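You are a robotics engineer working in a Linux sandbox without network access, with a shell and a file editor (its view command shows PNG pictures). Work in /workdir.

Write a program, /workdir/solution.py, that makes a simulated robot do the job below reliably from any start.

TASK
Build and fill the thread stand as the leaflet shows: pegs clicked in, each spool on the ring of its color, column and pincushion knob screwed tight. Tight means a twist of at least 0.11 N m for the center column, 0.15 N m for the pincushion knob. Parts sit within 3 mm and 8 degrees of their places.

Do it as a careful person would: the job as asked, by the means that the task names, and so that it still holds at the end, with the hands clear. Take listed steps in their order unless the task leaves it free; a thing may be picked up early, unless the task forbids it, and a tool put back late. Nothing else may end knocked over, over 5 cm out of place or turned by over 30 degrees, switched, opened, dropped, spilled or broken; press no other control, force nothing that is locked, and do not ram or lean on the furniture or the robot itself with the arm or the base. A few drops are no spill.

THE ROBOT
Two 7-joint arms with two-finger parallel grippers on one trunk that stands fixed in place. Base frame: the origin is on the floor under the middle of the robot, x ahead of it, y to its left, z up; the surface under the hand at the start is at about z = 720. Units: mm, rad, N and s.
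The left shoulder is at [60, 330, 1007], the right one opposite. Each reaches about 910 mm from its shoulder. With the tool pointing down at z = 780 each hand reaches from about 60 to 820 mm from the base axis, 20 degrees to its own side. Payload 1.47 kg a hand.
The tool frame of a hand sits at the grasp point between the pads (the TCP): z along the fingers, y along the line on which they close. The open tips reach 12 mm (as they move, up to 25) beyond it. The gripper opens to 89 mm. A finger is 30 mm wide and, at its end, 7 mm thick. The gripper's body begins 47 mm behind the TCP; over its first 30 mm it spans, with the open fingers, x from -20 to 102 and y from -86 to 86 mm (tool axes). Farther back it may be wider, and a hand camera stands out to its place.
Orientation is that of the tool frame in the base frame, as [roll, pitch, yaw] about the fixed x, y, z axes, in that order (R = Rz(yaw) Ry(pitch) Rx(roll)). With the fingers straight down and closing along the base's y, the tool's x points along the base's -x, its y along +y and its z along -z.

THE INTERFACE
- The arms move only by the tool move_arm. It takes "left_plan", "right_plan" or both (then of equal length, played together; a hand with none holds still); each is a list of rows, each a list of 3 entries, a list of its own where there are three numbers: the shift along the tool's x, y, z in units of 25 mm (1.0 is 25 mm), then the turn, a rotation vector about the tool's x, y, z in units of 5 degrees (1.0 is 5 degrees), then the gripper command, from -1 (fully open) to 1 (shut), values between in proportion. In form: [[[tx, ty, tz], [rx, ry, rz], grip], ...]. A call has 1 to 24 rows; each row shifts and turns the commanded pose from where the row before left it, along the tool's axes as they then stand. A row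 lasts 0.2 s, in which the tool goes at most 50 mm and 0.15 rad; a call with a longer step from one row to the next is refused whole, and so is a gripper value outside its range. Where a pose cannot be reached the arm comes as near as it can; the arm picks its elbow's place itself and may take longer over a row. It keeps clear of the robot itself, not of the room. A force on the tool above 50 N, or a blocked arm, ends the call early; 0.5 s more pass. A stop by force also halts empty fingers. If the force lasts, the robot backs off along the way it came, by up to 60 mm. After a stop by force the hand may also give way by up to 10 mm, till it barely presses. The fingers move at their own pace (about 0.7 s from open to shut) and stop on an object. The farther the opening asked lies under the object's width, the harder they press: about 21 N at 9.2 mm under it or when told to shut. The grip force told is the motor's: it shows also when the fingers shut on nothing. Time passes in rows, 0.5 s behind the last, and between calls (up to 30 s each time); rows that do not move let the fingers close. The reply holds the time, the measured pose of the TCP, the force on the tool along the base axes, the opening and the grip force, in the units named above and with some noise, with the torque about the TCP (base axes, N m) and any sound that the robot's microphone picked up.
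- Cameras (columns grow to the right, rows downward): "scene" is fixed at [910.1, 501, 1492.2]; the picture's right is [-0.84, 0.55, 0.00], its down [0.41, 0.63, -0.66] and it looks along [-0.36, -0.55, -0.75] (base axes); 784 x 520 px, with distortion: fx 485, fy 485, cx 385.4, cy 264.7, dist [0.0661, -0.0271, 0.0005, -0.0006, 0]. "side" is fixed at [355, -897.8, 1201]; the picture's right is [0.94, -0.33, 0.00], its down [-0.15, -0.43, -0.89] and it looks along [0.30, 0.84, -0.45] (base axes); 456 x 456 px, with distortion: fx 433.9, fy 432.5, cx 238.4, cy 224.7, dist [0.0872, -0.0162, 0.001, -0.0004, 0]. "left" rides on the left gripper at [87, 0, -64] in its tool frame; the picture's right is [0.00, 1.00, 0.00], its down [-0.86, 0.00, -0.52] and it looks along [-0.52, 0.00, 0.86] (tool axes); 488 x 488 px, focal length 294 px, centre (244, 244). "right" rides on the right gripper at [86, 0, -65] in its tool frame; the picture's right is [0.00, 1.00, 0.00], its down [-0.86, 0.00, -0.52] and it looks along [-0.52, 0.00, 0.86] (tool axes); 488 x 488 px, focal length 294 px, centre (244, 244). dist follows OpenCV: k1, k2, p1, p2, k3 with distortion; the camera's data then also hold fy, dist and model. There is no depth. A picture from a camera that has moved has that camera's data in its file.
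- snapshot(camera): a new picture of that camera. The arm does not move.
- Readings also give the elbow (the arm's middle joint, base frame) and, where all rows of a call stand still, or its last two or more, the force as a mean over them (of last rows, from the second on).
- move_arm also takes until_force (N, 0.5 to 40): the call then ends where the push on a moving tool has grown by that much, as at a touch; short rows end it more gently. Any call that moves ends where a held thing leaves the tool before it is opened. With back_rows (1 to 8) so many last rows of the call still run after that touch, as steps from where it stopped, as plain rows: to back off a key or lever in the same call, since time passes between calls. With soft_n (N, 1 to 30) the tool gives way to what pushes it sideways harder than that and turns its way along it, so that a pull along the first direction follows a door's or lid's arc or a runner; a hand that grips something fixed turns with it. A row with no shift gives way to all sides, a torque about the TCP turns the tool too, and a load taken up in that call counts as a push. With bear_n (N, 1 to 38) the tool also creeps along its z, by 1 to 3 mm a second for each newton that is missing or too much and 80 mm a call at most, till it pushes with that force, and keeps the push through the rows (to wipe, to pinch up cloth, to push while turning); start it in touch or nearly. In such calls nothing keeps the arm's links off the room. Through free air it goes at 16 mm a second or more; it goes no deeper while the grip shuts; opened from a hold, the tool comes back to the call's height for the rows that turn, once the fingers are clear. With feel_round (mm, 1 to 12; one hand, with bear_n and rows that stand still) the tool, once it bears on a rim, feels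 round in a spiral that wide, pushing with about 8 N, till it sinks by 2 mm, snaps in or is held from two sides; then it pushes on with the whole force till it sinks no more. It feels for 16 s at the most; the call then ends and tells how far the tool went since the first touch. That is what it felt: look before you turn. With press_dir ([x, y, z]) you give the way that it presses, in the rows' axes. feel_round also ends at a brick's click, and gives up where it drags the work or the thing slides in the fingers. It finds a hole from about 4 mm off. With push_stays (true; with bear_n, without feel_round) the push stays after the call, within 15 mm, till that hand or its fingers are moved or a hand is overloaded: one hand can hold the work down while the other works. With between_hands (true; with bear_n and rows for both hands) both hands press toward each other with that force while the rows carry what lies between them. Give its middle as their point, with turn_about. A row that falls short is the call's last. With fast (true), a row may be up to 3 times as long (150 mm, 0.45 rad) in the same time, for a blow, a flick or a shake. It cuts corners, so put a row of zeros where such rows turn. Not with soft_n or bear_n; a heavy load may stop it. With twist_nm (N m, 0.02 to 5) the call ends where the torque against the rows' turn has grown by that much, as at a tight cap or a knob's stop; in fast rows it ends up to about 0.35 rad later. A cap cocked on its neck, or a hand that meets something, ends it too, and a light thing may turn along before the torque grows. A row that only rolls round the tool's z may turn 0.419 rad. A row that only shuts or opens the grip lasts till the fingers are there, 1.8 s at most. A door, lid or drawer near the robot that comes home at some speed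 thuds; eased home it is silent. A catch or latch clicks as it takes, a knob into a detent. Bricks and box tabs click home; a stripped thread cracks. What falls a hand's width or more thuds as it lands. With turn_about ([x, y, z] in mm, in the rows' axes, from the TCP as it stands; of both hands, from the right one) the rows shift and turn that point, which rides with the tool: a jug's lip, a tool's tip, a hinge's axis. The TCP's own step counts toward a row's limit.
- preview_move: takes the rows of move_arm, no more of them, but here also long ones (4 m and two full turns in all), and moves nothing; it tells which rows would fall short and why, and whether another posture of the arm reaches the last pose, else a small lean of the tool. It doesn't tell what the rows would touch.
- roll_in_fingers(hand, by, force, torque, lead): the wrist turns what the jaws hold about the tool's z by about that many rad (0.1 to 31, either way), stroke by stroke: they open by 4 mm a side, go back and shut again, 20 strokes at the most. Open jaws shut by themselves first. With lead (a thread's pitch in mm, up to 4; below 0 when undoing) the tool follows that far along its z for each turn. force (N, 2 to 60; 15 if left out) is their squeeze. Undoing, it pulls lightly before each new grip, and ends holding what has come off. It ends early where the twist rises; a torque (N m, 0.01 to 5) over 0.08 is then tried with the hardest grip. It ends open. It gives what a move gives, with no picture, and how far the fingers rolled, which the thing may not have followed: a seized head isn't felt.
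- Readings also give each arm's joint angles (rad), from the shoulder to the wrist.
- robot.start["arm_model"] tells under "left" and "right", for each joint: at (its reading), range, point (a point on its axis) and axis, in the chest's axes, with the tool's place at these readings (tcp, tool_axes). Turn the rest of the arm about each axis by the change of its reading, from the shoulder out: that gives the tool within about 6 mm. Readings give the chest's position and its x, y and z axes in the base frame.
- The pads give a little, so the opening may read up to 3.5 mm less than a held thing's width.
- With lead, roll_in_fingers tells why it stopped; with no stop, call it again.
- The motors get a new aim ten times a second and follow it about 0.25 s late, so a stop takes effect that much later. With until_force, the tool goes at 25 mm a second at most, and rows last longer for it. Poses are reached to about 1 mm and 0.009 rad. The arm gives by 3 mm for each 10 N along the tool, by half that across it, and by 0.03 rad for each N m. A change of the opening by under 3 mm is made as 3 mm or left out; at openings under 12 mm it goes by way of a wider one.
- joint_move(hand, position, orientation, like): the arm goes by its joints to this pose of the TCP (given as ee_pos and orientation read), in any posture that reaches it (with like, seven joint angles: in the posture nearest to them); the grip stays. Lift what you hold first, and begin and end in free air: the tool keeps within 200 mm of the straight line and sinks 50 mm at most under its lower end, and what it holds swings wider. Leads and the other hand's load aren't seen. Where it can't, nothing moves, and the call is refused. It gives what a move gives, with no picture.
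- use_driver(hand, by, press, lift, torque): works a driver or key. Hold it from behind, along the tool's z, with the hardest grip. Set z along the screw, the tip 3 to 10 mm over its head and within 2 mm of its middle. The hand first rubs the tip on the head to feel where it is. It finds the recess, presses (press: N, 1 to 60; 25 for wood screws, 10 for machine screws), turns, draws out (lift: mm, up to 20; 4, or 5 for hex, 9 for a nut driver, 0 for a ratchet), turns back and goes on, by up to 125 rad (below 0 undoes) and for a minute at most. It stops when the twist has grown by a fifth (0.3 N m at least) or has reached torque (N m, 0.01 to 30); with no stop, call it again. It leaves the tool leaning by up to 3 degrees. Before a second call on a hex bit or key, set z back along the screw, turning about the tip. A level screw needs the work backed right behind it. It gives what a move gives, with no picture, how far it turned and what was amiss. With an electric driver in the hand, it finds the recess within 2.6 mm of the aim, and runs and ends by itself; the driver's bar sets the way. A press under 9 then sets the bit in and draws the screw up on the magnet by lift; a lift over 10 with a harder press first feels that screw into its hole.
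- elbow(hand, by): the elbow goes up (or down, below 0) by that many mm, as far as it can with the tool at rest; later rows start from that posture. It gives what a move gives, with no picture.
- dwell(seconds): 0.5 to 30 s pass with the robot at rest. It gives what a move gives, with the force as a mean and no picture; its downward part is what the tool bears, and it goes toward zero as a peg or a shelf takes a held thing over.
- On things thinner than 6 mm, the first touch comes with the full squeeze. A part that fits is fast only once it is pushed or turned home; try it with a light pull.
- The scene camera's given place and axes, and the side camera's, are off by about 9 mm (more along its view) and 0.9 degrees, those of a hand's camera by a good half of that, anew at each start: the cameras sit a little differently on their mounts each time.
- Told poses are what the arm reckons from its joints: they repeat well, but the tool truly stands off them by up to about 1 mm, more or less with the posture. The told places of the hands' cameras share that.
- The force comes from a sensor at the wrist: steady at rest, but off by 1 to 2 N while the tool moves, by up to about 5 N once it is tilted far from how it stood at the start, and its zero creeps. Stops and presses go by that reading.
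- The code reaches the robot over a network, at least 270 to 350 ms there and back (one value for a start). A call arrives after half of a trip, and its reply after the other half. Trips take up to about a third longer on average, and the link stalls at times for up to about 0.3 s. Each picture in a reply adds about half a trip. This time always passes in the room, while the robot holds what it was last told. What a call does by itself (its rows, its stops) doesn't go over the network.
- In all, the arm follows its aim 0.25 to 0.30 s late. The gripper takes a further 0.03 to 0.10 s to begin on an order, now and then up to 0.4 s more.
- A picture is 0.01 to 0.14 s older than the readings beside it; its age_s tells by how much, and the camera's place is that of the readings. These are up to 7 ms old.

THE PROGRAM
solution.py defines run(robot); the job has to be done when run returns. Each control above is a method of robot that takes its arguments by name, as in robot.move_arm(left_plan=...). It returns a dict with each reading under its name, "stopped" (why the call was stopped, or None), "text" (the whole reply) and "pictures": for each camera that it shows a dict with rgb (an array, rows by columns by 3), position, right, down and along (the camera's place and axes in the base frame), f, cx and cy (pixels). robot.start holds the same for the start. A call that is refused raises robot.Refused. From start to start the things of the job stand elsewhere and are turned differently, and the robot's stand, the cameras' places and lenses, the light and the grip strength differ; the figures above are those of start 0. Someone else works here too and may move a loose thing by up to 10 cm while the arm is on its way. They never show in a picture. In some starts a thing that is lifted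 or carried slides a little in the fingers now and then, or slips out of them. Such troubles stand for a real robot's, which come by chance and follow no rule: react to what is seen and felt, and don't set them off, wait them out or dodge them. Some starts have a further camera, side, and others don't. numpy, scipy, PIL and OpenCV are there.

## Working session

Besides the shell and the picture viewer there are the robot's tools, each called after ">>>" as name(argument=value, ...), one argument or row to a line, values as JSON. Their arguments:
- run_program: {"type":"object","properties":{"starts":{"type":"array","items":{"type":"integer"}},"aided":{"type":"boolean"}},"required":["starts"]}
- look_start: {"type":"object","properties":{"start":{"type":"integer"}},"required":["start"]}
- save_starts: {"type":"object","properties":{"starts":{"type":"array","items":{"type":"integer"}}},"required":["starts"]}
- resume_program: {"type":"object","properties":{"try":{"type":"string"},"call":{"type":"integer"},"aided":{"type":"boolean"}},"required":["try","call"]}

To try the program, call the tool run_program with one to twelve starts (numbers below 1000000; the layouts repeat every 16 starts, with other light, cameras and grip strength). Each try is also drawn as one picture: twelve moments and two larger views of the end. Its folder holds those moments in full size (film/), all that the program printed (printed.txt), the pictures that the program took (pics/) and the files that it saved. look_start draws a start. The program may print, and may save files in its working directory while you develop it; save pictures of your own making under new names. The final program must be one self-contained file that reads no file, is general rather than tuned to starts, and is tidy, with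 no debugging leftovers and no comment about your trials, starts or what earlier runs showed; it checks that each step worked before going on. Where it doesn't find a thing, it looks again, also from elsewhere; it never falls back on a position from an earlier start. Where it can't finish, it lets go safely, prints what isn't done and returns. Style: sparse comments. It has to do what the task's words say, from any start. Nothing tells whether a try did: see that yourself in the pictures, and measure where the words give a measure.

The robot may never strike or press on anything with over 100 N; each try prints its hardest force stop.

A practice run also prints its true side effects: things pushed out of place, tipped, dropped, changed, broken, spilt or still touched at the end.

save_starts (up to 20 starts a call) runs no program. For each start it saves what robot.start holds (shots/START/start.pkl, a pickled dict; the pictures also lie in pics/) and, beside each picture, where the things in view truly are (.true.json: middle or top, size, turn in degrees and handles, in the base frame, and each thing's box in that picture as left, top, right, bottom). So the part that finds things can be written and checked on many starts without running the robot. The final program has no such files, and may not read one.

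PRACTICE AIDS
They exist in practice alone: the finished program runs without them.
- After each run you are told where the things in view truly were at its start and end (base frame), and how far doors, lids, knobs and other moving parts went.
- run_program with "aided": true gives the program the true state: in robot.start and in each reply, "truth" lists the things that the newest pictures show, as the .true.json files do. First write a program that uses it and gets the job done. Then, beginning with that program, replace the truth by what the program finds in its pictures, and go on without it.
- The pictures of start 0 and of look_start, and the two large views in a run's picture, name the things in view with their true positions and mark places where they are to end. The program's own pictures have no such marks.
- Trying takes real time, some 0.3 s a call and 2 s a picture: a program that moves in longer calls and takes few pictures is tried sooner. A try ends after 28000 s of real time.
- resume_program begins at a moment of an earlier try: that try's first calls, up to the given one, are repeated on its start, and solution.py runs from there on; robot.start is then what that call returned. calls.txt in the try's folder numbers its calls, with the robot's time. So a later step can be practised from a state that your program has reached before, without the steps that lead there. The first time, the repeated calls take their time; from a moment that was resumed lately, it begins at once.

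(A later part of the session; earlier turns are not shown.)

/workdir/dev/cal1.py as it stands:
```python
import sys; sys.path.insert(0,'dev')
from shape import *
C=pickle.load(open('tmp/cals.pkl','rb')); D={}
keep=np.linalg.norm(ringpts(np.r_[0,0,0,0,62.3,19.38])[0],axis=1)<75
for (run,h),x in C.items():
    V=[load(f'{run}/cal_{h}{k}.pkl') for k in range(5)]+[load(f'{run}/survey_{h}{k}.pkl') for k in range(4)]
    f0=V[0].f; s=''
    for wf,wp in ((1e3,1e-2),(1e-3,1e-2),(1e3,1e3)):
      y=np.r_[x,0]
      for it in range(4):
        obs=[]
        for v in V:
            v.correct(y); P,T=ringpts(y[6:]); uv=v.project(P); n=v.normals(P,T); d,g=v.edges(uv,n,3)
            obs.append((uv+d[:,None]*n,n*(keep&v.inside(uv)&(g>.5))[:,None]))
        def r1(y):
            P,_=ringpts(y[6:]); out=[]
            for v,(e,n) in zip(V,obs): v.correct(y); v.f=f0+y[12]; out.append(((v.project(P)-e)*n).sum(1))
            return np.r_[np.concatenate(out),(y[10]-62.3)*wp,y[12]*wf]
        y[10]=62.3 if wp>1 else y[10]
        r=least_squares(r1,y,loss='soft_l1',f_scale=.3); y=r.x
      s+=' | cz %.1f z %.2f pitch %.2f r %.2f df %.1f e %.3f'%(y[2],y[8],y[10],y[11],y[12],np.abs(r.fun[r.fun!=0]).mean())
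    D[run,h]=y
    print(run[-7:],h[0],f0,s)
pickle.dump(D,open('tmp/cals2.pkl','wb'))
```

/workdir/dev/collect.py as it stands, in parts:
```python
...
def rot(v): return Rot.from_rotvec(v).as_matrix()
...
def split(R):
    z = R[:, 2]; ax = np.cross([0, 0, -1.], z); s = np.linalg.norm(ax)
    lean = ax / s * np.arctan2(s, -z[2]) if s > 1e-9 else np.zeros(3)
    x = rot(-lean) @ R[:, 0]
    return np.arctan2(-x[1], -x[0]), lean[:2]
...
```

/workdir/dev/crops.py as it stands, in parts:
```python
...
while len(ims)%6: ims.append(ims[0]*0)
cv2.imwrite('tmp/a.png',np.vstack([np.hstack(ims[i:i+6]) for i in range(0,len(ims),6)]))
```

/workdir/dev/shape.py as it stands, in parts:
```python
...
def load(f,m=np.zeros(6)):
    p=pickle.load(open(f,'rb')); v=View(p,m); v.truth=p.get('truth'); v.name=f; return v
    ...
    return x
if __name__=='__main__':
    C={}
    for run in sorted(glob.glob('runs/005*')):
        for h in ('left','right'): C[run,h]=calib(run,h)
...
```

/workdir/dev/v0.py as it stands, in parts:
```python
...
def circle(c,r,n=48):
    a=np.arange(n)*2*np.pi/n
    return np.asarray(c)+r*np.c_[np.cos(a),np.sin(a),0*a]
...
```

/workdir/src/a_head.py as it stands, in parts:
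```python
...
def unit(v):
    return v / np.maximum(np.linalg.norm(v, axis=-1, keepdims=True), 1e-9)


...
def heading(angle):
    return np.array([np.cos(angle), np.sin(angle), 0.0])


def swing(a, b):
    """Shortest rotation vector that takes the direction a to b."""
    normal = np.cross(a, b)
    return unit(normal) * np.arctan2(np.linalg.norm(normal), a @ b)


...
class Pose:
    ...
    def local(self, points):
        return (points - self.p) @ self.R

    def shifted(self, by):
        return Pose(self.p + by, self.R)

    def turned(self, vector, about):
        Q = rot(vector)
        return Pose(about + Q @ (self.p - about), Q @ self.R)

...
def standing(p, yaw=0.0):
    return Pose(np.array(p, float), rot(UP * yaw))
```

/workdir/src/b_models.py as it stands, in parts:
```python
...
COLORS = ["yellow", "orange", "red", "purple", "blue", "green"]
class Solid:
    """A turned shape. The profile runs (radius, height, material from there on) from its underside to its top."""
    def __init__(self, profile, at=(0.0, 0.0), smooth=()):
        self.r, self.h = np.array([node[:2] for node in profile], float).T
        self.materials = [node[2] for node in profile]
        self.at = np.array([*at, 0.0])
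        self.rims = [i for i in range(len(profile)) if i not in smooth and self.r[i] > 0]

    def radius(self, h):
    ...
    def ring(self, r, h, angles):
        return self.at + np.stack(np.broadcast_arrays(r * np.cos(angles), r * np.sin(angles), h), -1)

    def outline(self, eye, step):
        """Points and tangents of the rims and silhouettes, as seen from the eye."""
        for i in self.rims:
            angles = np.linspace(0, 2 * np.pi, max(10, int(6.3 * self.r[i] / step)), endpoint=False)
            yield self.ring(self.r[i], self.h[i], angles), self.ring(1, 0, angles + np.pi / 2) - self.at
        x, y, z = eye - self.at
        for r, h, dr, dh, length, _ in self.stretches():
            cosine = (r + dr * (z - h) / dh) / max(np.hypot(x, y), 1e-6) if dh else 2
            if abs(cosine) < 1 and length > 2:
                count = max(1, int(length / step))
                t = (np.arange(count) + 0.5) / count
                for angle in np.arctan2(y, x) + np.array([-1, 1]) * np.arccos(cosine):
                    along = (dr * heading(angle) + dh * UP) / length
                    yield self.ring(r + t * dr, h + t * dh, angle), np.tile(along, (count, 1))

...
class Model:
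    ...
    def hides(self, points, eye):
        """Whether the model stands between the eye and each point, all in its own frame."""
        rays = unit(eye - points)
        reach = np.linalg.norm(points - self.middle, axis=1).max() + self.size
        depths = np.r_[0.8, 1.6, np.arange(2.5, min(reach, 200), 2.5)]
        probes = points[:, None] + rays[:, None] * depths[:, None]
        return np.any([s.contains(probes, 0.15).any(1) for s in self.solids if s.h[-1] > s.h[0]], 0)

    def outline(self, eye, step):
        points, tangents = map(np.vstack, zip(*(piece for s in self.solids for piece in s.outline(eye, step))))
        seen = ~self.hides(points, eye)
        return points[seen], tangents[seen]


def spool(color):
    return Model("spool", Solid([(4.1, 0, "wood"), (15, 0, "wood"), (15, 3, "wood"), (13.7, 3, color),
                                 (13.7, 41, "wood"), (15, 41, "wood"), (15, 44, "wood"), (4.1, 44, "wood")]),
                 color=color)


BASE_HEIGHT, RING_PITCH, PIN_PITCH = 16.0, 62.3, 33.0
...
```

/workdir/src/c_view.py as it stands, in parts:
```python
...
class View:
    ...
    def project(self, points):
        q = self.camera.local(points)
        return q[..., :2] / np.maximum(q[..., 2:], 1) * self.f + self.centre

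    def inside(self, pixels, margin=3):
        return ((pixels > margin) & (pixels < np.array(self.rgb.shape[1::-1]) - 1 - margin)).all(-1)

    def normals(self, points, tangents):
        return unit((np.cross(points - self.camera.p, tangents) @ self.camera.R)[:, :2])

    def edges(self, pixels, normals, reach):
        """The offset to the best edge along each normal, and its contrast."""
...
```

```bash
cd /workdir; sed -i 's/(y\[10\]-62.3)\*wp/(y[10]-62.0)*wp/; s/y\[10\]=62.3 if/y[10]=62.0 if/; s/for wf,wp in .*/for wf,wp in ((1e3,1e3),):/' dev/cal1.py; python3 dev/cal1.py >/dev/null
cat > dev/shape2.py <<'E'
import sys; sys.path.insert(0,'dev')
from shape import *
from scipy.spatial import cKDTree
D=pickle.load(open('tmp/cals2.pkl','rb'))
def views(run,h,P,maxd=300,n=5):
    V=[load(f,D[run,h]) for f in glob.glob(f'{run}/*_{h}*.pkl')]
    V=[v for v in V if v.inside(v.project(P),40) and v.project(P)[1]<300 and np.linalg.norm(v.camera.p-P)<maxd]
    return sorted(V,key=lambda v:np.linalg.norm(v.camera.p-P))[:n]
def outl(m,pose,v,step):
    P,T=m.outline(pose.local(v.camera.p),step); P=pose(P); T=T@pose.R.T
    return P,v.project(P),v.normals(P,T)
def refine(m,pose,V,reaches=(6,5,4,3,2,2),spin=False):
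    for reach in reaches:
        c=pose(m.middle); A=[];b=[];w=[]
        for v in V:
            P,uv,n=outl(m,pose,v,m.step*.7); d,g=v.edges(uv,n,reach); q=v.camera.local(P)
            J=np.c_[n,-(n*q[:,:2]).sum(1)/q[:,2]]*v.f/q[:,2:]@v.camera.R.T
            A.append(np.c_[J,np.cross(P-c,J)]); b.append(d); w.append(g/(g+.5))
        A=np.vstack(A);b=np.concatenate(b);w=np.concatenate(w); x=np.zeros(6)
        for s in (1,.7,.5,.3,.2):
            W=w/(1+((A@x-b)/(s*reach))**2)
            H=A.T@(A*W[:,None])+np.diag([.1,.1,.1,100,100,100])
            if not spin: H[3:,3:]+=1e7*np.outer(pose.axis,pose.axis)
            x=np.linalg.solve(H,A.T@(W*b))
        pose=pose.turned(x[3:],c).shifted(x[:3])
    return pose
def draw(m,pose,v,size=290):
    c=pose(m.middle); u=v.project(c); s=m.size*1.15*294/np.linalg.norm(v.camera.p-c); k=size/2/s
    im=cv2.warpAffine(v.rgb[...,::-1].copy(),np.array([[k,0,size/2-u[0]*k],[0,k,size/2-u[1]*k]]),(size,size),flags=cv2.INTER_CUBIC)
    for p in (outl(m,pose,v,m.step*.7)[1]-u)*k+size/2: cv2.circle(im,tuple(np.round(p).astype(int)),1,(0,255,0) if m.color!='green' else (255,0,255),-1)
    return im
def sheet(ims,out,cols=6):
    ims=list(ims)
    while len(ims)%cols: ims.append(ims[0]*0)
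    cv2.imwrite(out,np.vstack([np.hstack(ims[i:i+cols]) for i in range(0,len(ims),cols)]))
def shapefit(make,x0,inst,spin=False,iters=3):
    x=np.array(x0,float); poses=[i[0] for i in inst]
    for it in range(iters):
        m=make(x); poses=[refine(m,p,i[1],(4,3,3,2) if it else (7,6,5,4,3,3),spin) for p,i in zip(poses,inst)]
        obs=[]
        for p,i in zip(poses,inst):
            o=[]
            for v in i[1]:
                P,uv,n=outl(m,p,v,m.step*.7); d,g=v.edges(uv,n,3 if it<2 else 2); o.append((uv+d[:,None]*n,n,g/(g+.5)))
            obs.append(o)
        def res(m,p,V,o):
            out=[]
            for v,(e,n,w) in zip(V,o):
                P,uv,nn=outl(m,p,v,m.step*.35); j=cKDTree(np.c_[uv,nn*6]).query(np.c_[e,n*6])[1]; out.append(np.clip(((uv[j]-e)*nn[j]).sum(1),-4,4))
            return np.concatenate(out)
        H=np.eye(len(x))*.5; g=np.zeros(len(x)); ms=[make(x+.1*e) for e in np.eye(len(x))]; tot=[]
        for p,i,o in zip(poses,inst,obs):
            r=res(m,p,i[1],o); c=p(m.middle)
            Js=np.array([res(k,p,i[1],o)-r for k in ms]).T/.1
            Jp=np.array([res(m,p.shifted(.1*e),i[1],o)-r for e in np.eye(3)]+[res(m,p.turned(.004*e,c),i[1],o)-r for e in np.eye(3)]).T/.1
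            W=np.concatenate([k[2] for k in o])/(1+(r/.7)**2)*(np.abs(np.c_[Js,Jp]).max(1)<8); tot.append(np.abs(r))
            K=np.linalg.inv(Jp.T@(Jp*W[:,None])+np.eye(6)*.5); S=Js.T@(Jp*W[:,None])
            H+=Js.T@(Js*W[:,None])-S@K@S.T; g+=Js.T@(W*r)-S@K@(Jp.T@(W*r))
        x-=np.linalg.solve(H,g)
    print(m.kind,x.round(2),'err',np.median(np.concatenate(tot)).round(2)); print('  ',[(p.p.round(1).tolist(),round(np.degrees(p.tilt),1)) for p in poses])
    return make(x),poses
def truths(run):
    T={}
    for f in glob.glob(run+'/hover*.pkl'):
        for t in pickle.load(open(f,'rb'))['truth']: T[t['name'],tuple(t['centre'])]=t
    return list(T.values())
def instances(kind,H,cond=lambda t:t['tilt']<1,maxn=8,maxd=260):
    out=[]
    for run in sorted(glob.glob('runs/005*')):
        k=0
        for t in truths(run):
            if t['name'].endswith(kind) and cond(t):
                c=np.array(t['centre'],float); h='left' if c[1]>D[run,'left'][7] else 'right'; V=views(run,h,c,maxd)
                if len(V)>=3 and k<1: out.append((standing(c-UP*H/2),V)); k+=1
    return out[:maxn]
if __name__=='__main__':
    ims=[]
    def do(make,x0,inst,**k):
        m,poses=shapefit(make,x0,inst,**k); ims.extend(draw(m,p,i[1][j]) for p,i in list(zip(poses,inst))[:3] for j in (0,1))
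    W='wood'
    do(lambda x:Model('spool',Solid([(x[0],0,W),(x[1],0,W),(x[1],x[2],W),(x[3],x[2],W),(x[3],x[4]-x[2],W),(x[1],x[4]-x[2],W),(x[1],x[4],W),(x[0],x[4],W)])),[4.1,15,3,13.7,44],instances('spool',44))
    do(lambda x:Model('bobbin',Solid([(x[0],0,W),(x[1],0,W),(x[1],x[2],W),(x[0],x[2],W)]),step=2),[3,10.4,12],instances('bobbin',12))
    do(lambda x:Model('peg',Solid([(x[2],0,W),(x[2],x[3],W),(x[0],x[3],W),(x[0],66,W),(0,66,W)]),step=2),[3.5,66,12,14.6],instances('peg',66))
    inst=[]
    tier=lambda x:Model('tier',Solid([(3,0,W),(x[0],0,W),(x[0],x[1],W),(x[2],x[1],W),(x[2],x[3],W),(x[4],x[3],W)]),*[Solid([(x[5],x[1],W),(x[5],x[6],W),(0,x[6],W)],at=x[7]*heading(a)[:2]) for a in PIN_ANGLES])
    x0=[46,7,11,20,3.2,2.5,23,33]; m=tier(x0)
    for p,V in instances('tier',23,lambda t:True,maxd=300):
        best=[]
        p=refine(Model('t',m.solids[0]),p,V,(8,7,6,5,4,3))
        for a in np.arange(0,90,4):
            q=p.turned(p.axis*np.radians(a),p.p); s=0
            for v in V:
                u=v.project(q([33*heading(b)+UP*21 for b in PIN_ANGLES])).round().astype(int).clip(0,487); c=v.rgb[u[:,1],u[:,0]].astype(float); s+=(c[:,2]/c[:,0]).sum()
            best.append((s,a,q))
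        inst.append((max(best)[2],V))
    do(tier,x0,inst,spin=True,iters=4)
    sheet(ims,'tmp/a.png')
E
time python3 dev/shape2.py
```

```text
spool [ 4.04 15.07  2.5  13.76 42.67] err 0.35
   [([481.3, 169.3, 727.1], np.float64(0.3)), ([517.4, 95.1, 727.1], np.float64(0.3)), ([594.1, -184.5, 726.5], np.float64(0.2)), ([533.5, 381.7, 728.0], np.float64(0.6)), ([651.2, -304.5, 725.6], np.float64(0.2)), ([536.2, 162.7, 726.4], np.float64(0.3)), ([644.6, 181.4, 726.9], np.float64(0.2)), ([627.0, -327.1, 726.1], np.float64(0.4))]
bobbin [ 2.73 10.3   9.55] err 0.32
   [([605.8, -315.3, 726.7], np.float64(2.6)), ([654.7, -410.3, 727.3], np.float64(3.8)), ([695.4, -312.2, 727.3], np.float64(5.2)), ([616.3, 440.1, 728.3], np.float64(2.3)), ([729.4, -400.4, 726.9], np.float64(5.7)), ([788.7, 341.0, 728.0], np.float64(1.7)), ([605.8, -191.8, 727.9], np.float64(2.5))]
peg [ 3.63 66.   11.99 15.44] err 0.31
   [([551.0, 135.3, 725.7], np.float64(0.2)), ([549.7, 134.3, 725.2], np.float64(0.3)), ([549.2, 134.0, 725.3], np.float64(0.1)), ([551.3, -64.7, 725.1], np.float64(0.2)), ([548.9, 34.6, 725.8], np.float64(0.3)), ([599.1, 134.4, 724.7], np.float64(0.1)), ([599.4, 183.6, 725.6], np.float64(0.4)), ([549.4, 235.0, 723.8], np.float64(0.2))]
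tier [46.01  5.29 11.6  17.41  3.28  2.37 21.36 34.  ] err 0.32
   [([680.2, 147.8, 727.0], np.float64(0.3)), ([812.0, 169.6, 724.0], np.float64(4.1)), ([791.7, 238.1, 727.0], np.float64(0.3)), ([715.1, 274.7, 726.6], np.float64(0.4))]
real	0m15.310s
user	0m14.754s
sys	0m0.563s
```

View /workdir/tmp/a.png

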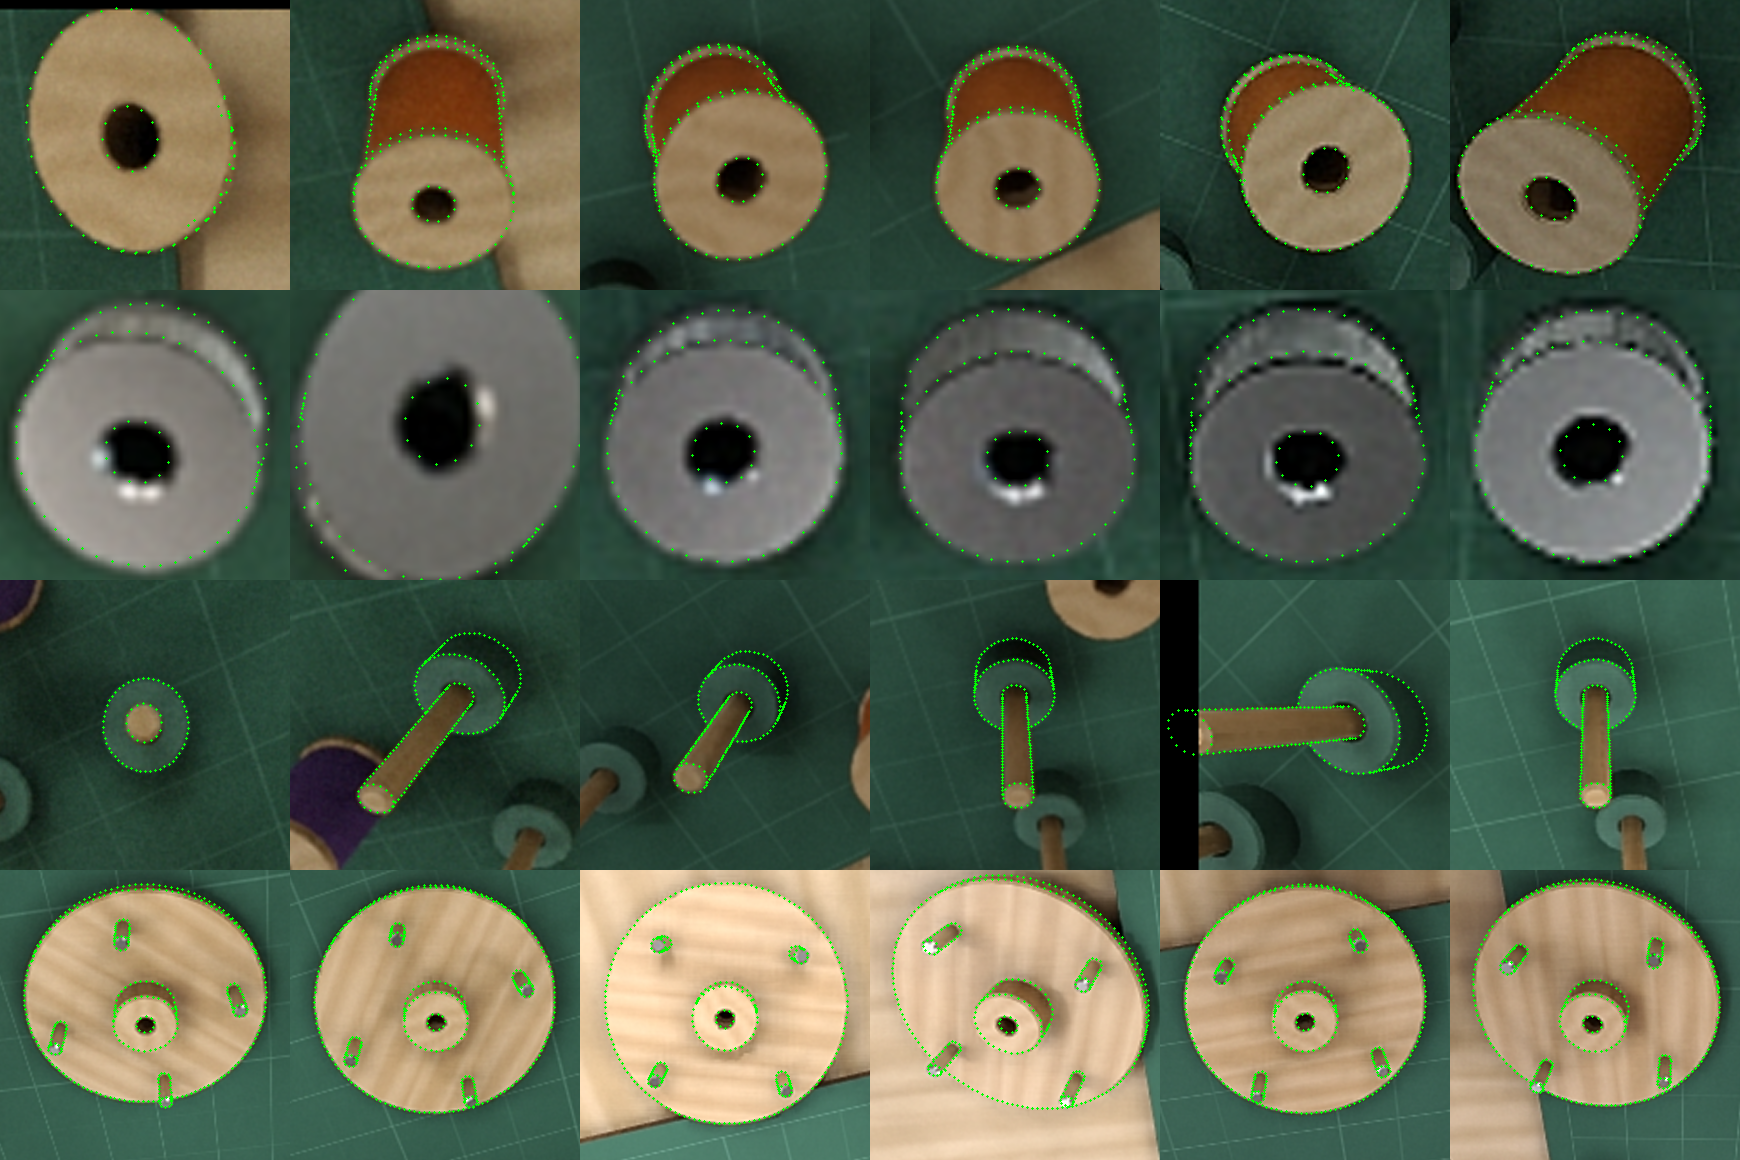

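```bash
cd /workdir; cat > dev/shape3.py <<'E'
import sys; sys.path.insert(0,'dev')
from shape2 import *
ims=[]; W='wood'
def do(make,x0,inst,n=3,**k):
    m,poses=shapefit(make,x0,inst,**k); ims.extend(draw(m,p,i[1][j]) for p,i in list(zip(poses,inst))[:n] for j in range(6//n))
def onz(v,uv,z):
    d=v.camera.R@np.r_[(np.array(uv)-244)/v.f,1]; return v.camera.p+d*(z-v.camera.p[2])/d[2]
def lying(s,h,name,a,za,b,zb,maxd=330):
    run=f'runs/005_start{s}'; v=load(f'{run}/{name}.pkl',D[run,h]); A=onz(v,np.array(a)/.9,za); B=onz(v,np.array(b)/.9,zb)
    return Pose(A,rot(swing(UP,unit(B-A)))),views(run,h,(A+B)/2,maxd,6)
knob=lambda x:Model('knob',Solid([(3,0,W),(x[0],0,W),(x[1],x[2],W),(x[3],x[4],W),(x[5],x[6],W),(x[7],x[8],W),(0,x[9],W)],smooth=(3,4,5)),step=2.5)
inst=[lying(7,'right','hover_right_knob3_1',(325,190),731,(388,194),745),lying(11,'right','hover_right_knob3_1',(258,206),731,(315,207),745)]
for s,n,uv in ((1,'hover_right_knob2_1',(221,227)),(5,'hover_right_knob3_1',(277,195)),(1,'hover_right_knob2_3',(243,235))):
    p,V=lying(s,'right',n,uv,750,uv,760,260); inst.append((standing(p.p-UP*24),V))
do(knob,[11,17,13,20.5,21,18,31,10,38,40],inst,n=2,iters=6)
col=lambda x:Model('column',Solid([(3,0,W),(x[0],0,W),(x[0],x[1],W),(x[2],x[3],W),(x[4],x[5],W),(x[4],x[6],W),(x[7],x[6],W),(x[7],x[8],W),(0,x[8],W)],smooth=(2,3,4)),step=2.5)
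inst=[lying(7,'right','hover_right_column1_3',(214,137),739,(226,268),738),lying(8,'right','hover_right_column0_3',(282,203),739,(156,230),738),lying(4,'left','hover_left_column2_3',(288,238),739,(160,194),738),lying(15,'right','hover_right_column2_3',(178,160),735,(240,266),738)]
do(col,[13,14,10.6,20,12,28,68,2.8,94],inst,n=2,iters=5)
base=lambda x:Model('base',Solid([(0,0,W),(x[0],0,W),(x[0],x[1],W),(x[2],16,W),(x[3],16,W),(x[3],x[4],W),(0,x[4],W)]),*[Solid([(19.2,16,W),(x[5],16,W)],at=62*heading(a)[:2]) for a in RING_ANGLES.values()],step=4)
inst=[]
for s in (4,12,5):
    run=f'runs/005_start{s}'; y=D[run,'left']; inst.append((standing(y[6:9]-UP*16,y[9]),[load(f'{run}/cal_left{k}.pkl',y) for k in (4,2,0,1,3)]+[load(f'{run}/survey_left{k}.pkl',y) for k in (0,)]))
do(base,[88,13,85,2.5,27.5,3.6],inst,n=2,spin=True)
sheet(ims,'tmp/a.png')
E
time python3 dev/shape3.py
```

```text
knob [11.2  17.15 12.16 21.56 20.43 20.05 31.56  8.93 38.57 39.96] err 0.34
   [([835.9, -258.8, 729.2], np.float64(62.0)), ([789.1, -369.5, 729.5], np.float64(60.7)), ([663.8, -243.6, 723.6], np.float64(13.3)), ([804.9, -226.8, 724.1], np.float64(10.6)), ([663.8, -243.6, 723.5], np.float64(13.4))]Traceback (most recent call last):
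  File "/workdir/dev/shape3.py", line 15, in <module>
    do(knob,[11,17,13,20.5,21,18,31,10,38,40],inst,n=2,iters=6)
    ~~^^^^^^^^^^^^^^^^^^^^^^^^^^^^^^^^^^^^^^^^^^^^^^^^^^^^^^^^^
  File "/workdir/dev/shape3.py", line 5, in do
    m,poses=shapefit(make,x0,inst,**k); ims.extend(draw(m,p,i[1][j]) for p,i in list(zip(poses,inst))[:n] for j in range(6//n))
                                        ~~~~~~~~~~^^^^^^^^^^^^^^^^^^^^^^^^^^^^^^^^^^^^^^^^^^^^^^^^^^^^^^^^^^^^^^^^^^^^^^^^^^^^^
  File "/workdir/dev/shape3.py", line 5, in <genexpr>
    m,poses=shapefit(make,x0,inst,**k); ims.extend(draw(m,p,i[1][j]) for p,i in list(zip(poses,inst))[:n] for j in range(6//n))
                                                            ~~~~^^^
IndexError: list index out of range

real	0m2.184s
user	0m2.266s
sys	0m0.104s
```

View /workdir/tmp/a.png

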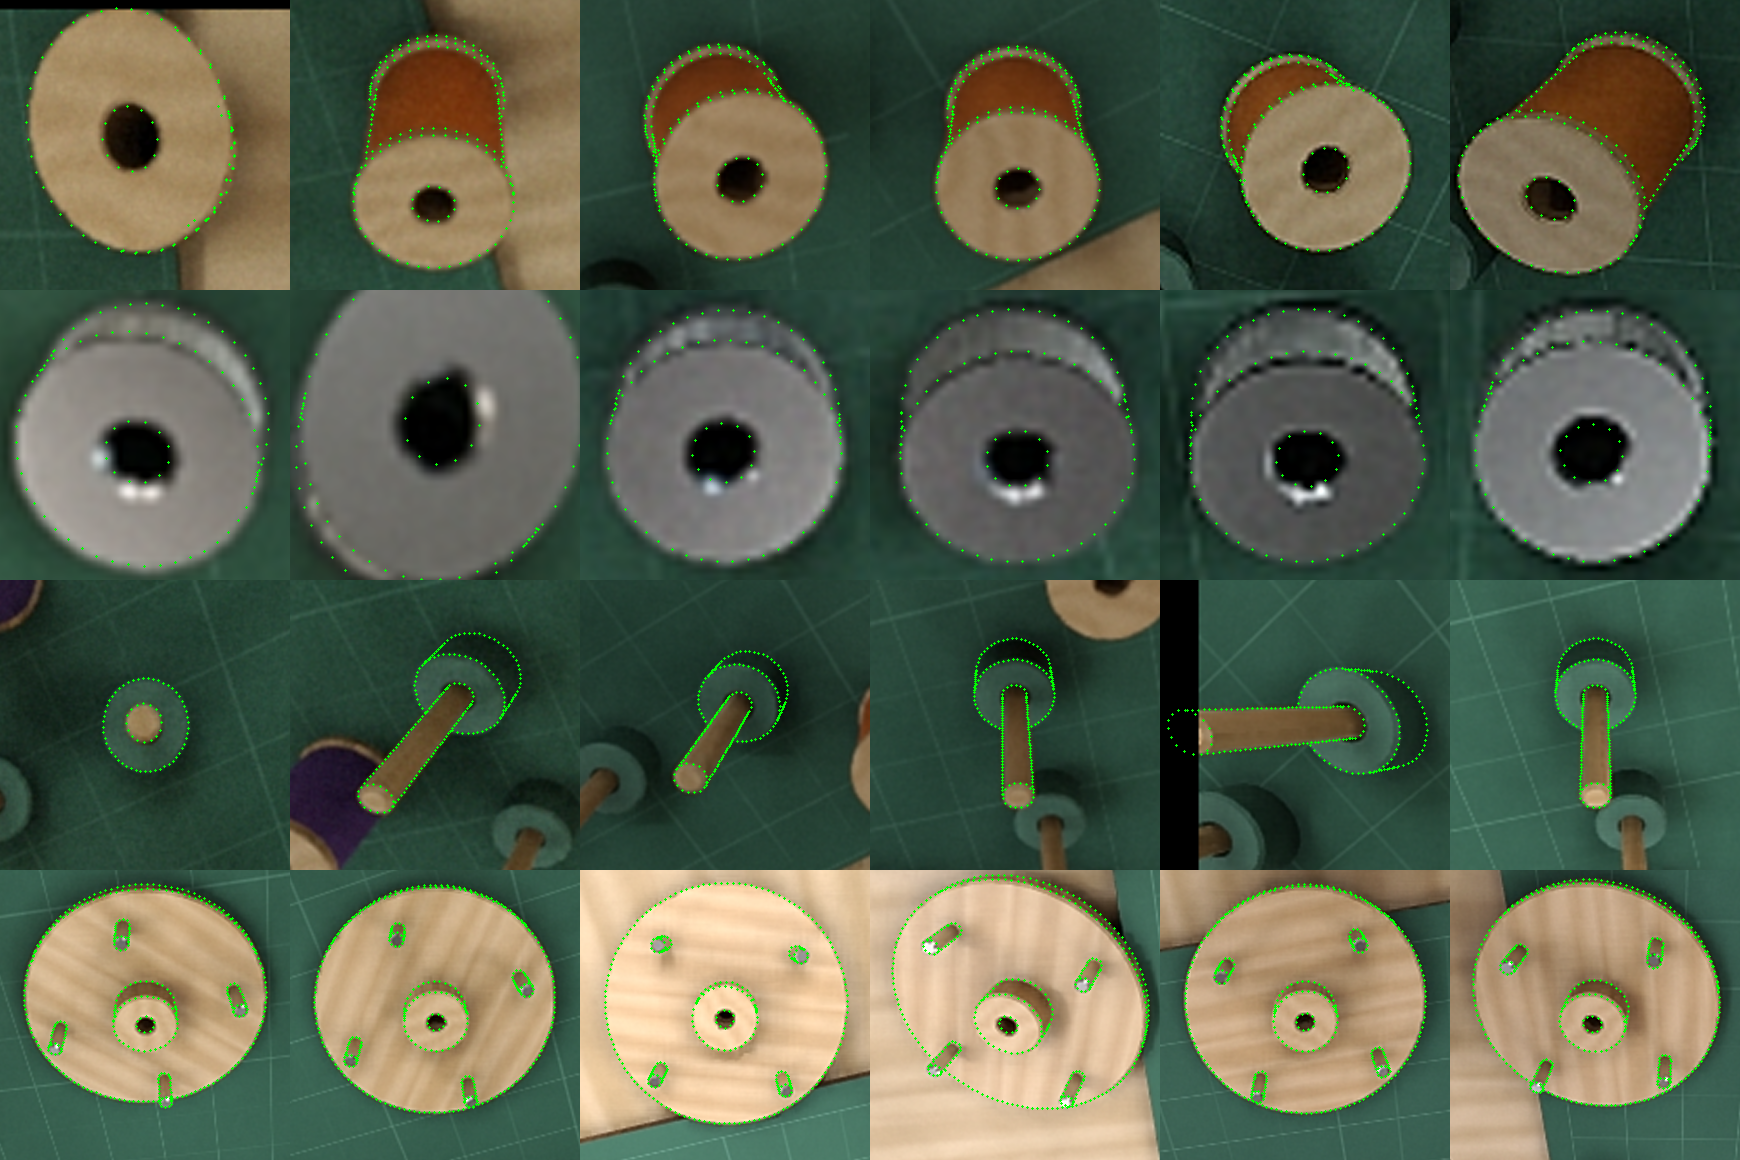

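```bash
cd /workdir; sed -i 's/i\[1\]\[j\])/i[1][j%len(i[1])])/' dev/shape3.py; sed -i "s/inst=\[lying(7,'right','hover_right_knob3_1',(325,190),731,(388,194),745),lying(11,'right','hover_right_knob3_1',(258,206),731,(315,207),745)\]/inst=[lying(7,'right','hover_right_knob3_1',(325,190),731,(388,194),745,380),lying(11,'right','hover_right_knob3_1',(258,206),731,(315,207),745,380)]/; s/do(knob,\[11,17,13,20.5,21,18,31,10,38,40\],inst,/do(knob,[11,17,12,21,20,19,30,10,37,39],inst[:2],/" dev/shape3.py; time python3 dev/shape3.py
```

```text
knob [11.16 15.83 11.17 21.5  18.08 19.57 31.75 10.33 38.29 39.75] err 0.33
   [([835.4, -258.3, 729.8], np.float64(65.4)), ([788.1, -369.0, 729.9], np.float64(64.8))]
column [12.83 14.41 10.72 19.84 12.04 26.17 65.87  2.23 92.52] err 0.43
   [([785.2, -121.5, 738.8], np.float64(90.9)), ([706.5, -96.1, 738.3], np.float64(90.3)), ([702.8, 48.7, 739.7], np.float64(91.4)), ([792.6, -58.2, 735.9], np.float64(88.1))]
base [87.78 12.99 84.96  2.32 28.21  3.28] err 0.49
   [([643.9, -115.6, 726.3], np.float64(0.5)), ([644.0, -16.6, 725.8], np.float64(0.6)), ([694.0, -15.9, 725.1], np.float64(0.6))]
real	0m10.210s
user	0m10.170s
sys	0m0.219s
```

View /workdir/tmp/a.png

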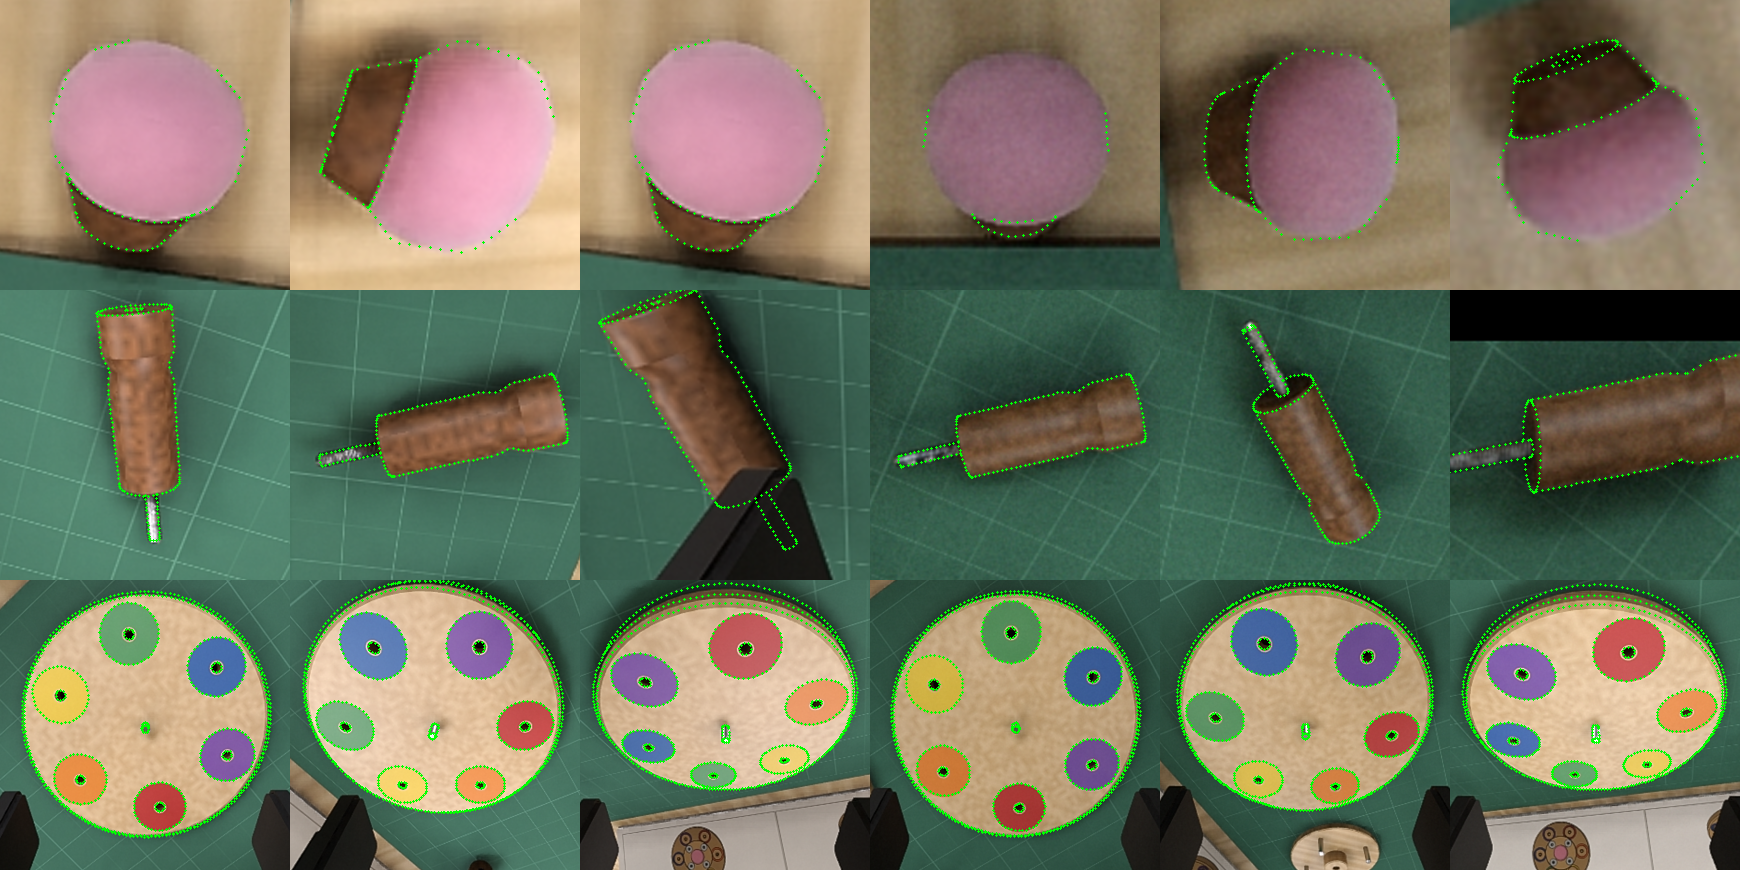

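```bash
cd /workdir; python3 - <<'E'
import re
s=open('src/b_models.py').read()
s=s.replace('''        self.rims = [i for i in range(len(profile)) if i not in smooth and self.r[i] > 0]
''','''        self.smooth = smooth
''')
s=s.replace('''        for i in self.rims:
            angles = np.linspace(0, 2 * np.pi, max(10, int(6.3 * self.r[i] / step)), endpoint=False)
            yield self.ring(self.r[i], self.h[i], angles), self.ring(1, 0, angles + np.pi / 2) - self.at
        x, y, z = eye - self.at
''','''        x, y, z = eye - self.at
        for i in np.flatnonzero(self.r):
            angles = np.linspace(0, 2 * np.pi, max(10, int(6.3 * self.r[i] / step)), endpoint=False)
            if i in self.smooth:
                out = x * np.cos(angles) + y * np.sin(angles) - self.r[i]
                facing = np.outer(np.diff(self.h)[i - 1:i + 1], out).T - np.diff(self.r)[i - 1:i + 1] * (z - self.h[i])
                angles = angles[facing.prod(1) < 0]
            yield self.ring(self.r[i], self.h[i], angles), self.ring(1, 0, angles + np.pi / 2) - self.at
''')
s=s[:s.index('def spool(color)')]+'''BASE_HEIGHT, STUD_TOP, RING_PITCH, PEG_DEPTH = 16.0, 28.0, 62.0, 10.0
COLUMN_SHOULDER, DISC, HUB_TOP, PIN_TOP, PIN_PITCH = 66.0, 6.0, 18.0, 22.5, 34.0
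RINGS = {color: RING_PITCH * heading(i * np.pi / 3) + BASE_HEIGHT * UP for i, color in enumerate(COLORS)}
PINS = [PIN_PITCH * heading(i * np.pi / 2) + DISC * UP for i in range(4)]

BASE = Model(
    "base",
    Solid([(0, 0, None), (88, 0, None), (88, 13, None), (85, BASE_HEIGHT, "wood"), (0, BASE_HEIGHT, None)]),
    *[Solid([(19.2, BASE_HEIGHT + 0.2, color), (5, BASE_HEIGHT + 0.2, None)], at=at[:2]) for color, at in RINGS.items()],
    step=6.0)
COLUMN = Model("column", Solid(
    [(3, 0, "walnut"), (13, 0, "walnut"), (13, 14.5, "walnut"), (10.7, 20, "walnut"), (12, 26, "walnut"),
     (12, COLUMN_SHOULDER, "walnut"), (2.4, COLUMN_SHOULDER, None), (2.4, 93.5, None), (0, 93.5, None)],
    smooth=(2, 3, 4)))
PEG = Model("peg", Solid([(0, 0, "wood"), (3.5, 0, "wood"), (3.5, 66, "wood"), (0, 66, None)]), step=2.5)
HOLDER = Model("holder", Solid([(0, 0, "mat"), (12, 0, "mat"), (12, 15, "mat"), (4, 15, None)]))
SPOOLS = {color: Model("spool", Solid(
    [(4, 0, "wood"), (15, 0, "wood"), (15, 3, "wood"), (13.7, 3, color), (13.7, 41, "wood"), (15, 41, "wood"),
     (15, 44, "wood"), (4, 44, None)]), color=color) for color in COLORS}
TIER = Model(
    "tier",
    Solid([(3.3, 0, "wood"), (46, 0, "wood"), (46, DISC, "wood"), (11.7, DISC, "wood"), (11.7, HUB_TOP, "wood"),
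           (3.3, HUB_TOP, None)]),
    *[Solid([(2.3, DISC, None), (2.3, PIN_TOP, "grey"), (0, PIN_TOP, None)], at=at[:2]) for at in PINS],
    step=4.0)
BOBBIN = Model("bobbin", Solid([(3, 0, "grey"), (10.3, 0, "grey"), (10.3, 11.5, "grey"), (3, 11.5, None)]), step=2.0)
KNOB = Model("knob", Solid(
    [(3, 0, "walnut"), (11, 0, "walnut"), (16, 11.5, "pink"), (20.5, 17, "pink"), (21.3, 23, "pink"),
     (19.3, 31.5, "pink"), (10.3, 38.3, "pink"), (0, 40, None)], smooth=(3, 4, 5, 6)))


'''
open('src/b_models.py','w').write(s)
E
cat > dev/col1.py <<'E'
import sys; sys.path.insert(0,'dev')
from shape2 import *
def feat(c): l=np.log(c.astype(float)+6); return np.c_[l[:,0]-l[:,1],l[:,2]-l[:,1],l.mean(1)]
S=[]
for run in sorted(glob.glob('runs/005*')):
  for h in ('left','right'):
    y=D[run,h]; B=standing(y[6:9]-UP*16,y[9]); V=[load(f,y) for f in sorted(glob.glob(f'{run}/*_{h}*.pkl'))]
    def samp(v,P,name):
        u=v.project(P); ok=v.inside(u)&((u[:,1]<290)|(abs(u[:,0]-244)<70)); u=u[ok].round().astype(int)
        if len(u)>4: S.append((run,h,v.name,name,feat(cv2.GaussianBlur(v.rgb,(3,3),0)[u[:,1],u[:,0]])))
    rs=np.random.default_rng(0)
    for v in V:
        samp(v,B.p+np.c_[rs.uniform(-170,110,900),rs.uniform(-400,400,900),np.zeros(900)][lambda a:0 or slice(None)] if 0 else B.p+np.array([p for p in np.c_[rs.uniform(-170,110,900),rs.uniform(-400,400,900),np.zeros(900)] if np.hypot(p[0],p[1])>110]),'mat')
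        samp(v,B.p+np.c_[rs.uniform(135,300,200),rs.uniform(250,400,200)*rs.choice([-1,1],200),np.zeros(200)-6],'table')
        samp(v,B.p+np.array([[178+t*.5,yy,-6+t*.866] for t in rs.uniform(10,200,20) for yy in rs.uniform(-190,190,10)]),'paper')
        samp(v,B([r*heading(a)+16*UP for r in (15,25,35) for a in range(12)]),'basewood')
        for c,p in RINGS.items(): samp(v,B([p+r*heading(a) for r in (9,14) for a in range(12)]),'ring'+c)
        for t in v.truth:
            k=t['name'].split(); m=SPOOLS.get(k[0]) if k[-1]=='spool' else BOBBIN if k[-1]=='bobbin' else PEG if k[-1]=='peg' else None
            if m is None or t['tilt']>1: continue
            p=standing(np.array(t['centre'])-m.middle); e=p.local(v.camera.p)
            if np.linalg.norm(e)>330: continue
            ok=((unit(e-m.points)*m.normals).sum(1)>.45); ok[ok]=~m.hides(m.points[ok],e)
            if m is PEG: ok&=m.points[:,2]>20
            for mat in set(m.materials[ok]):
                o=ok&(m.materials==mat)&((abs(m.points[:,2]-22)<14) if mat in COLORS else (abs(np.hypot(*m.points[:,:2].T)-m.radius*.65)<m.radius*.2) if m is not PEG else True)
                if o.sum()>4: samp(v,p(m.points[o]),m.kind+'_'+mat)
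        for (s,m,p,ax) in [('start7',KNOB,[835.4,-258.3,729.8],None),('start1',KNOB,[663.8,-243.6,726],UP),('start5',KNOB,[804.9,-226.8,726],UP),('start11',KNOB,[788,-369,730],None)]:
            if run.endswith(s) and h=='right': samp(v,np.array(p)+(UP*24 if ax is not None else np.array([22,0,10]))+rs.uniform(-5,5,(30,3)),'pink')
        for t in v.truth:
            if t['name'].endswith('column'): samp(v,np.array(t['centre'])+rs.uniform(-4,4,(30,3)),'walnut')
pickle.dump(S,open('tmp/S.pkl','wb'))
ref={(r,h,n):np.median(f,0) for r,h,n,k,f in S if k=='mat'}
cam={}
for (r,h,n),f in ref.items(): cam.setdefault((r,h),[]).append(f)
for k,f in cam.items(): print(k[0][-7:],k[1][0],np.median(f,0).round(2),np.std(f,0).round(2),end=' ; ')
print()
for kind in sorted({s[3] for s in S}):
    F=np.array([np.median(f,0)-np.median(cam[r,h],0) for r,h,n,k,f in S if k==kind]); F0=np.array([np.median(f,0) for r,h,n,k,f in S if k==kind])
    print('%-14s'%kind,len(F),'rel',np.median(F,0).round(2),np.percentile(F,5,axis=0).round(2),np.percentile(F,95,axis=0).round(2),'abs',np.median(F0,0).round(2))
im=np.full((900,900,3),255,np.uint8)
for r,h,n,k,f in S:
    g=f[:6]-np.median(cam[r,h],0)+np.array([-.5,-.15,0])
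    for a,b in zip(g,f): c=np.exp(np.array([b[1],0,b[0]])-(b[0]+b[1])/3+b[2]); cv2.circle(im,(int(400+a[0]*250),int(350-a[1]*220)),1,tuple(map(float,c*1.3)),-1)
cv2.imwrite('tmp/a.png',im)
E
python3 dev/col1.py
```

```text
_start1 l [-0.51 -0.22  4.15] [0.01 0.01 0.06] ; _start1 r [-0.49 -0.24  4.28] [0.01 0.   0.08] ; start11 l [-0.49 -0.19  4.15] [0.01 0.01 0.07] ; start11 r [-0.52 -0.18  4.18] [0.01 0.   0.06] ; start12 l [-0.5  -0.18  4.39] [0.01 0.   0.07] ; start12 r [-0.55 -0.19  4.12] [0.01 0.   0.07] ; start15 l [-0.43 -0.25  4.49] [0.01 0.01 0.05] ; start15 r [-0.48 -0.23  4.41] [0.01 0.01 0.07] ; _start4 l [-0.45 -0.16  4.56] [0.01 0.   0.07] ; _start4 r [-0.44 -0.13  4.6 ] [0.   0.   0.05] ; _start5 l [-0.45 -0.19  4.6 ] [0.01 0.   0.05] ; _start5 r [-0.48 -0.18  4.4 ] [0.01 0.   0.05] ; _start7 l [-0.45 -0.15  4.38] [0.01 0.   0.05] ; _start7 r [-0.45 -0.17  4.59] [0.   0.   0.08] ; _start8 l [-0.44 -0.27  4.39] [0.01 0.01 0.04] ; _start8 r [-0.51 -0.2   4.35] [0.   0.01 0.06] ; 
basewood       143 rel [ 0.63 -0.05  0.76] [ 0.59 -0.1   0.66] [0.67 0.02 0.87] abs [ 0.15 -0.24  5.12]
bobbin_grey    120 rel [0.5  0.18 0.45] [0.45 0.14 0.16] [0.53 0.23 1.06] abs [ 0.02 -0.02  4.88]
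mat            288 rel [0. 0. 0.] [-0.01 -0.01 -0.11] [0.01 0.01 0.1 ] abs [-0.48 -0.19  4.38]
paper          87 rel [0.54 0.12 0.7 ] [0.5  0.08 0.32] [0.57 0.15 0.86] abs [ 0.06 -0.08  5.06]
peg_wood       171 rel [ 0.67 -0.2   0.31] [ 0.6  -0.28 -0.08] [ 0.75 -0.07  0.72] abs [ 0.19 -0.39  4.67]
pink           31 rel [0.85 0.32 0.66] [0.79 0.29 0.33] [0.95 0.34 0.79] abs [0.37 0.12 5.02]
ringblue       135 rel [0.11 0.62 0.3 ] [0.05 0.51 0.17] [0.21 0.68 0.43] abs [-0.37  0.43  4.66]
ringgreen      111 rel [ 0.04 -0.18  0.37] [-0.02 -0.27  0.24] [ 0.14 -0.09  0.48] abs [-0.44 -0.39  4.72]
ringorange     134 rel [ 0.94 -0.43  0.47] [ 0.86 -0.6   0.34] [ 1.04 -0.27  0.58] abs [ 0.48 -0.62  4.84]
ringpurple     137 rel [0.79 0.74 0.4 ] [0.71 0.63 0.27] [0.84 0.8  0.51] abs [0.31 0.54 4.76]
ringred        134 rel [1.4  0.15 0.18] [ 1.21  0.12 -0.01] [1.58 0.18 0.34] abs [ 0.94 -0.04  4.54]
ringyellow     110 rel [ 0.62 -0.6   0.66] [ 0.54 -0.76  0.55] [ 0.66 -0.42  0.73] abs [ 0.14 -0.8   5.03]
spool_blue     35 rel [-0.06  0.72 -0.41] [-0.12  0.67 -0.66] [-0.01  0.77 -0.1 ] abs [-0.54  0.54  4.  ]
spool_green    18 rel [-0.2  -0.38 -0.34] [-0.25 -0.44 -0.67] [-0.13 -0.31 -0.08] abs [-0.65 -0.62  3.98]
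spool_orange   40 rel [ 1.17 -0.8  -0.26] [ 1.07 -0.86 -0.42] [ 1.23 -0.75 -0.01] abs [ 0.67 -1.    4.06]
spool_purple   38 rel [ 0.88  0.84 -0.43] [ 0.84  0.82 -0.78] [ 0.92  0.87 -0.2 ] abs [0.41 0.64 4.  ]
spool_red      18 rel [ 1.68  0.07 -0.49] [ 1.6   0.04 -0.93] [ 1.76  0.11 -0.3 ] abs [ 1.2  -0.12  3.79]
spool_wood     161 rel [ 0.63 -0.06  0.74] [ 0.6  -0.11  0.58] [0.67 0.   0.86] abs [ 0.16 -0.26  5.11]
spool_yellow   17 rel [ 0.66 -1.08 -0.07] [ 0.62 -1.14 -0.23] [ 0.7  -1.06  0.09] abs [ 0.2  -1.32  4.33]
table          120 rel [ 0.6  -0.03  0.74] [ 0.55 -0.08  0.57] [0.65 0.07 0.88] abs [ 0.12 -0.21  5.14]
walnut         80 rel [ 0.81 -0.11 -0.  ] [ 0.69 -0.2  -0.44] [0.88 0.03 0.3 ] abs [ 0.32 -0.3   4.31]
```

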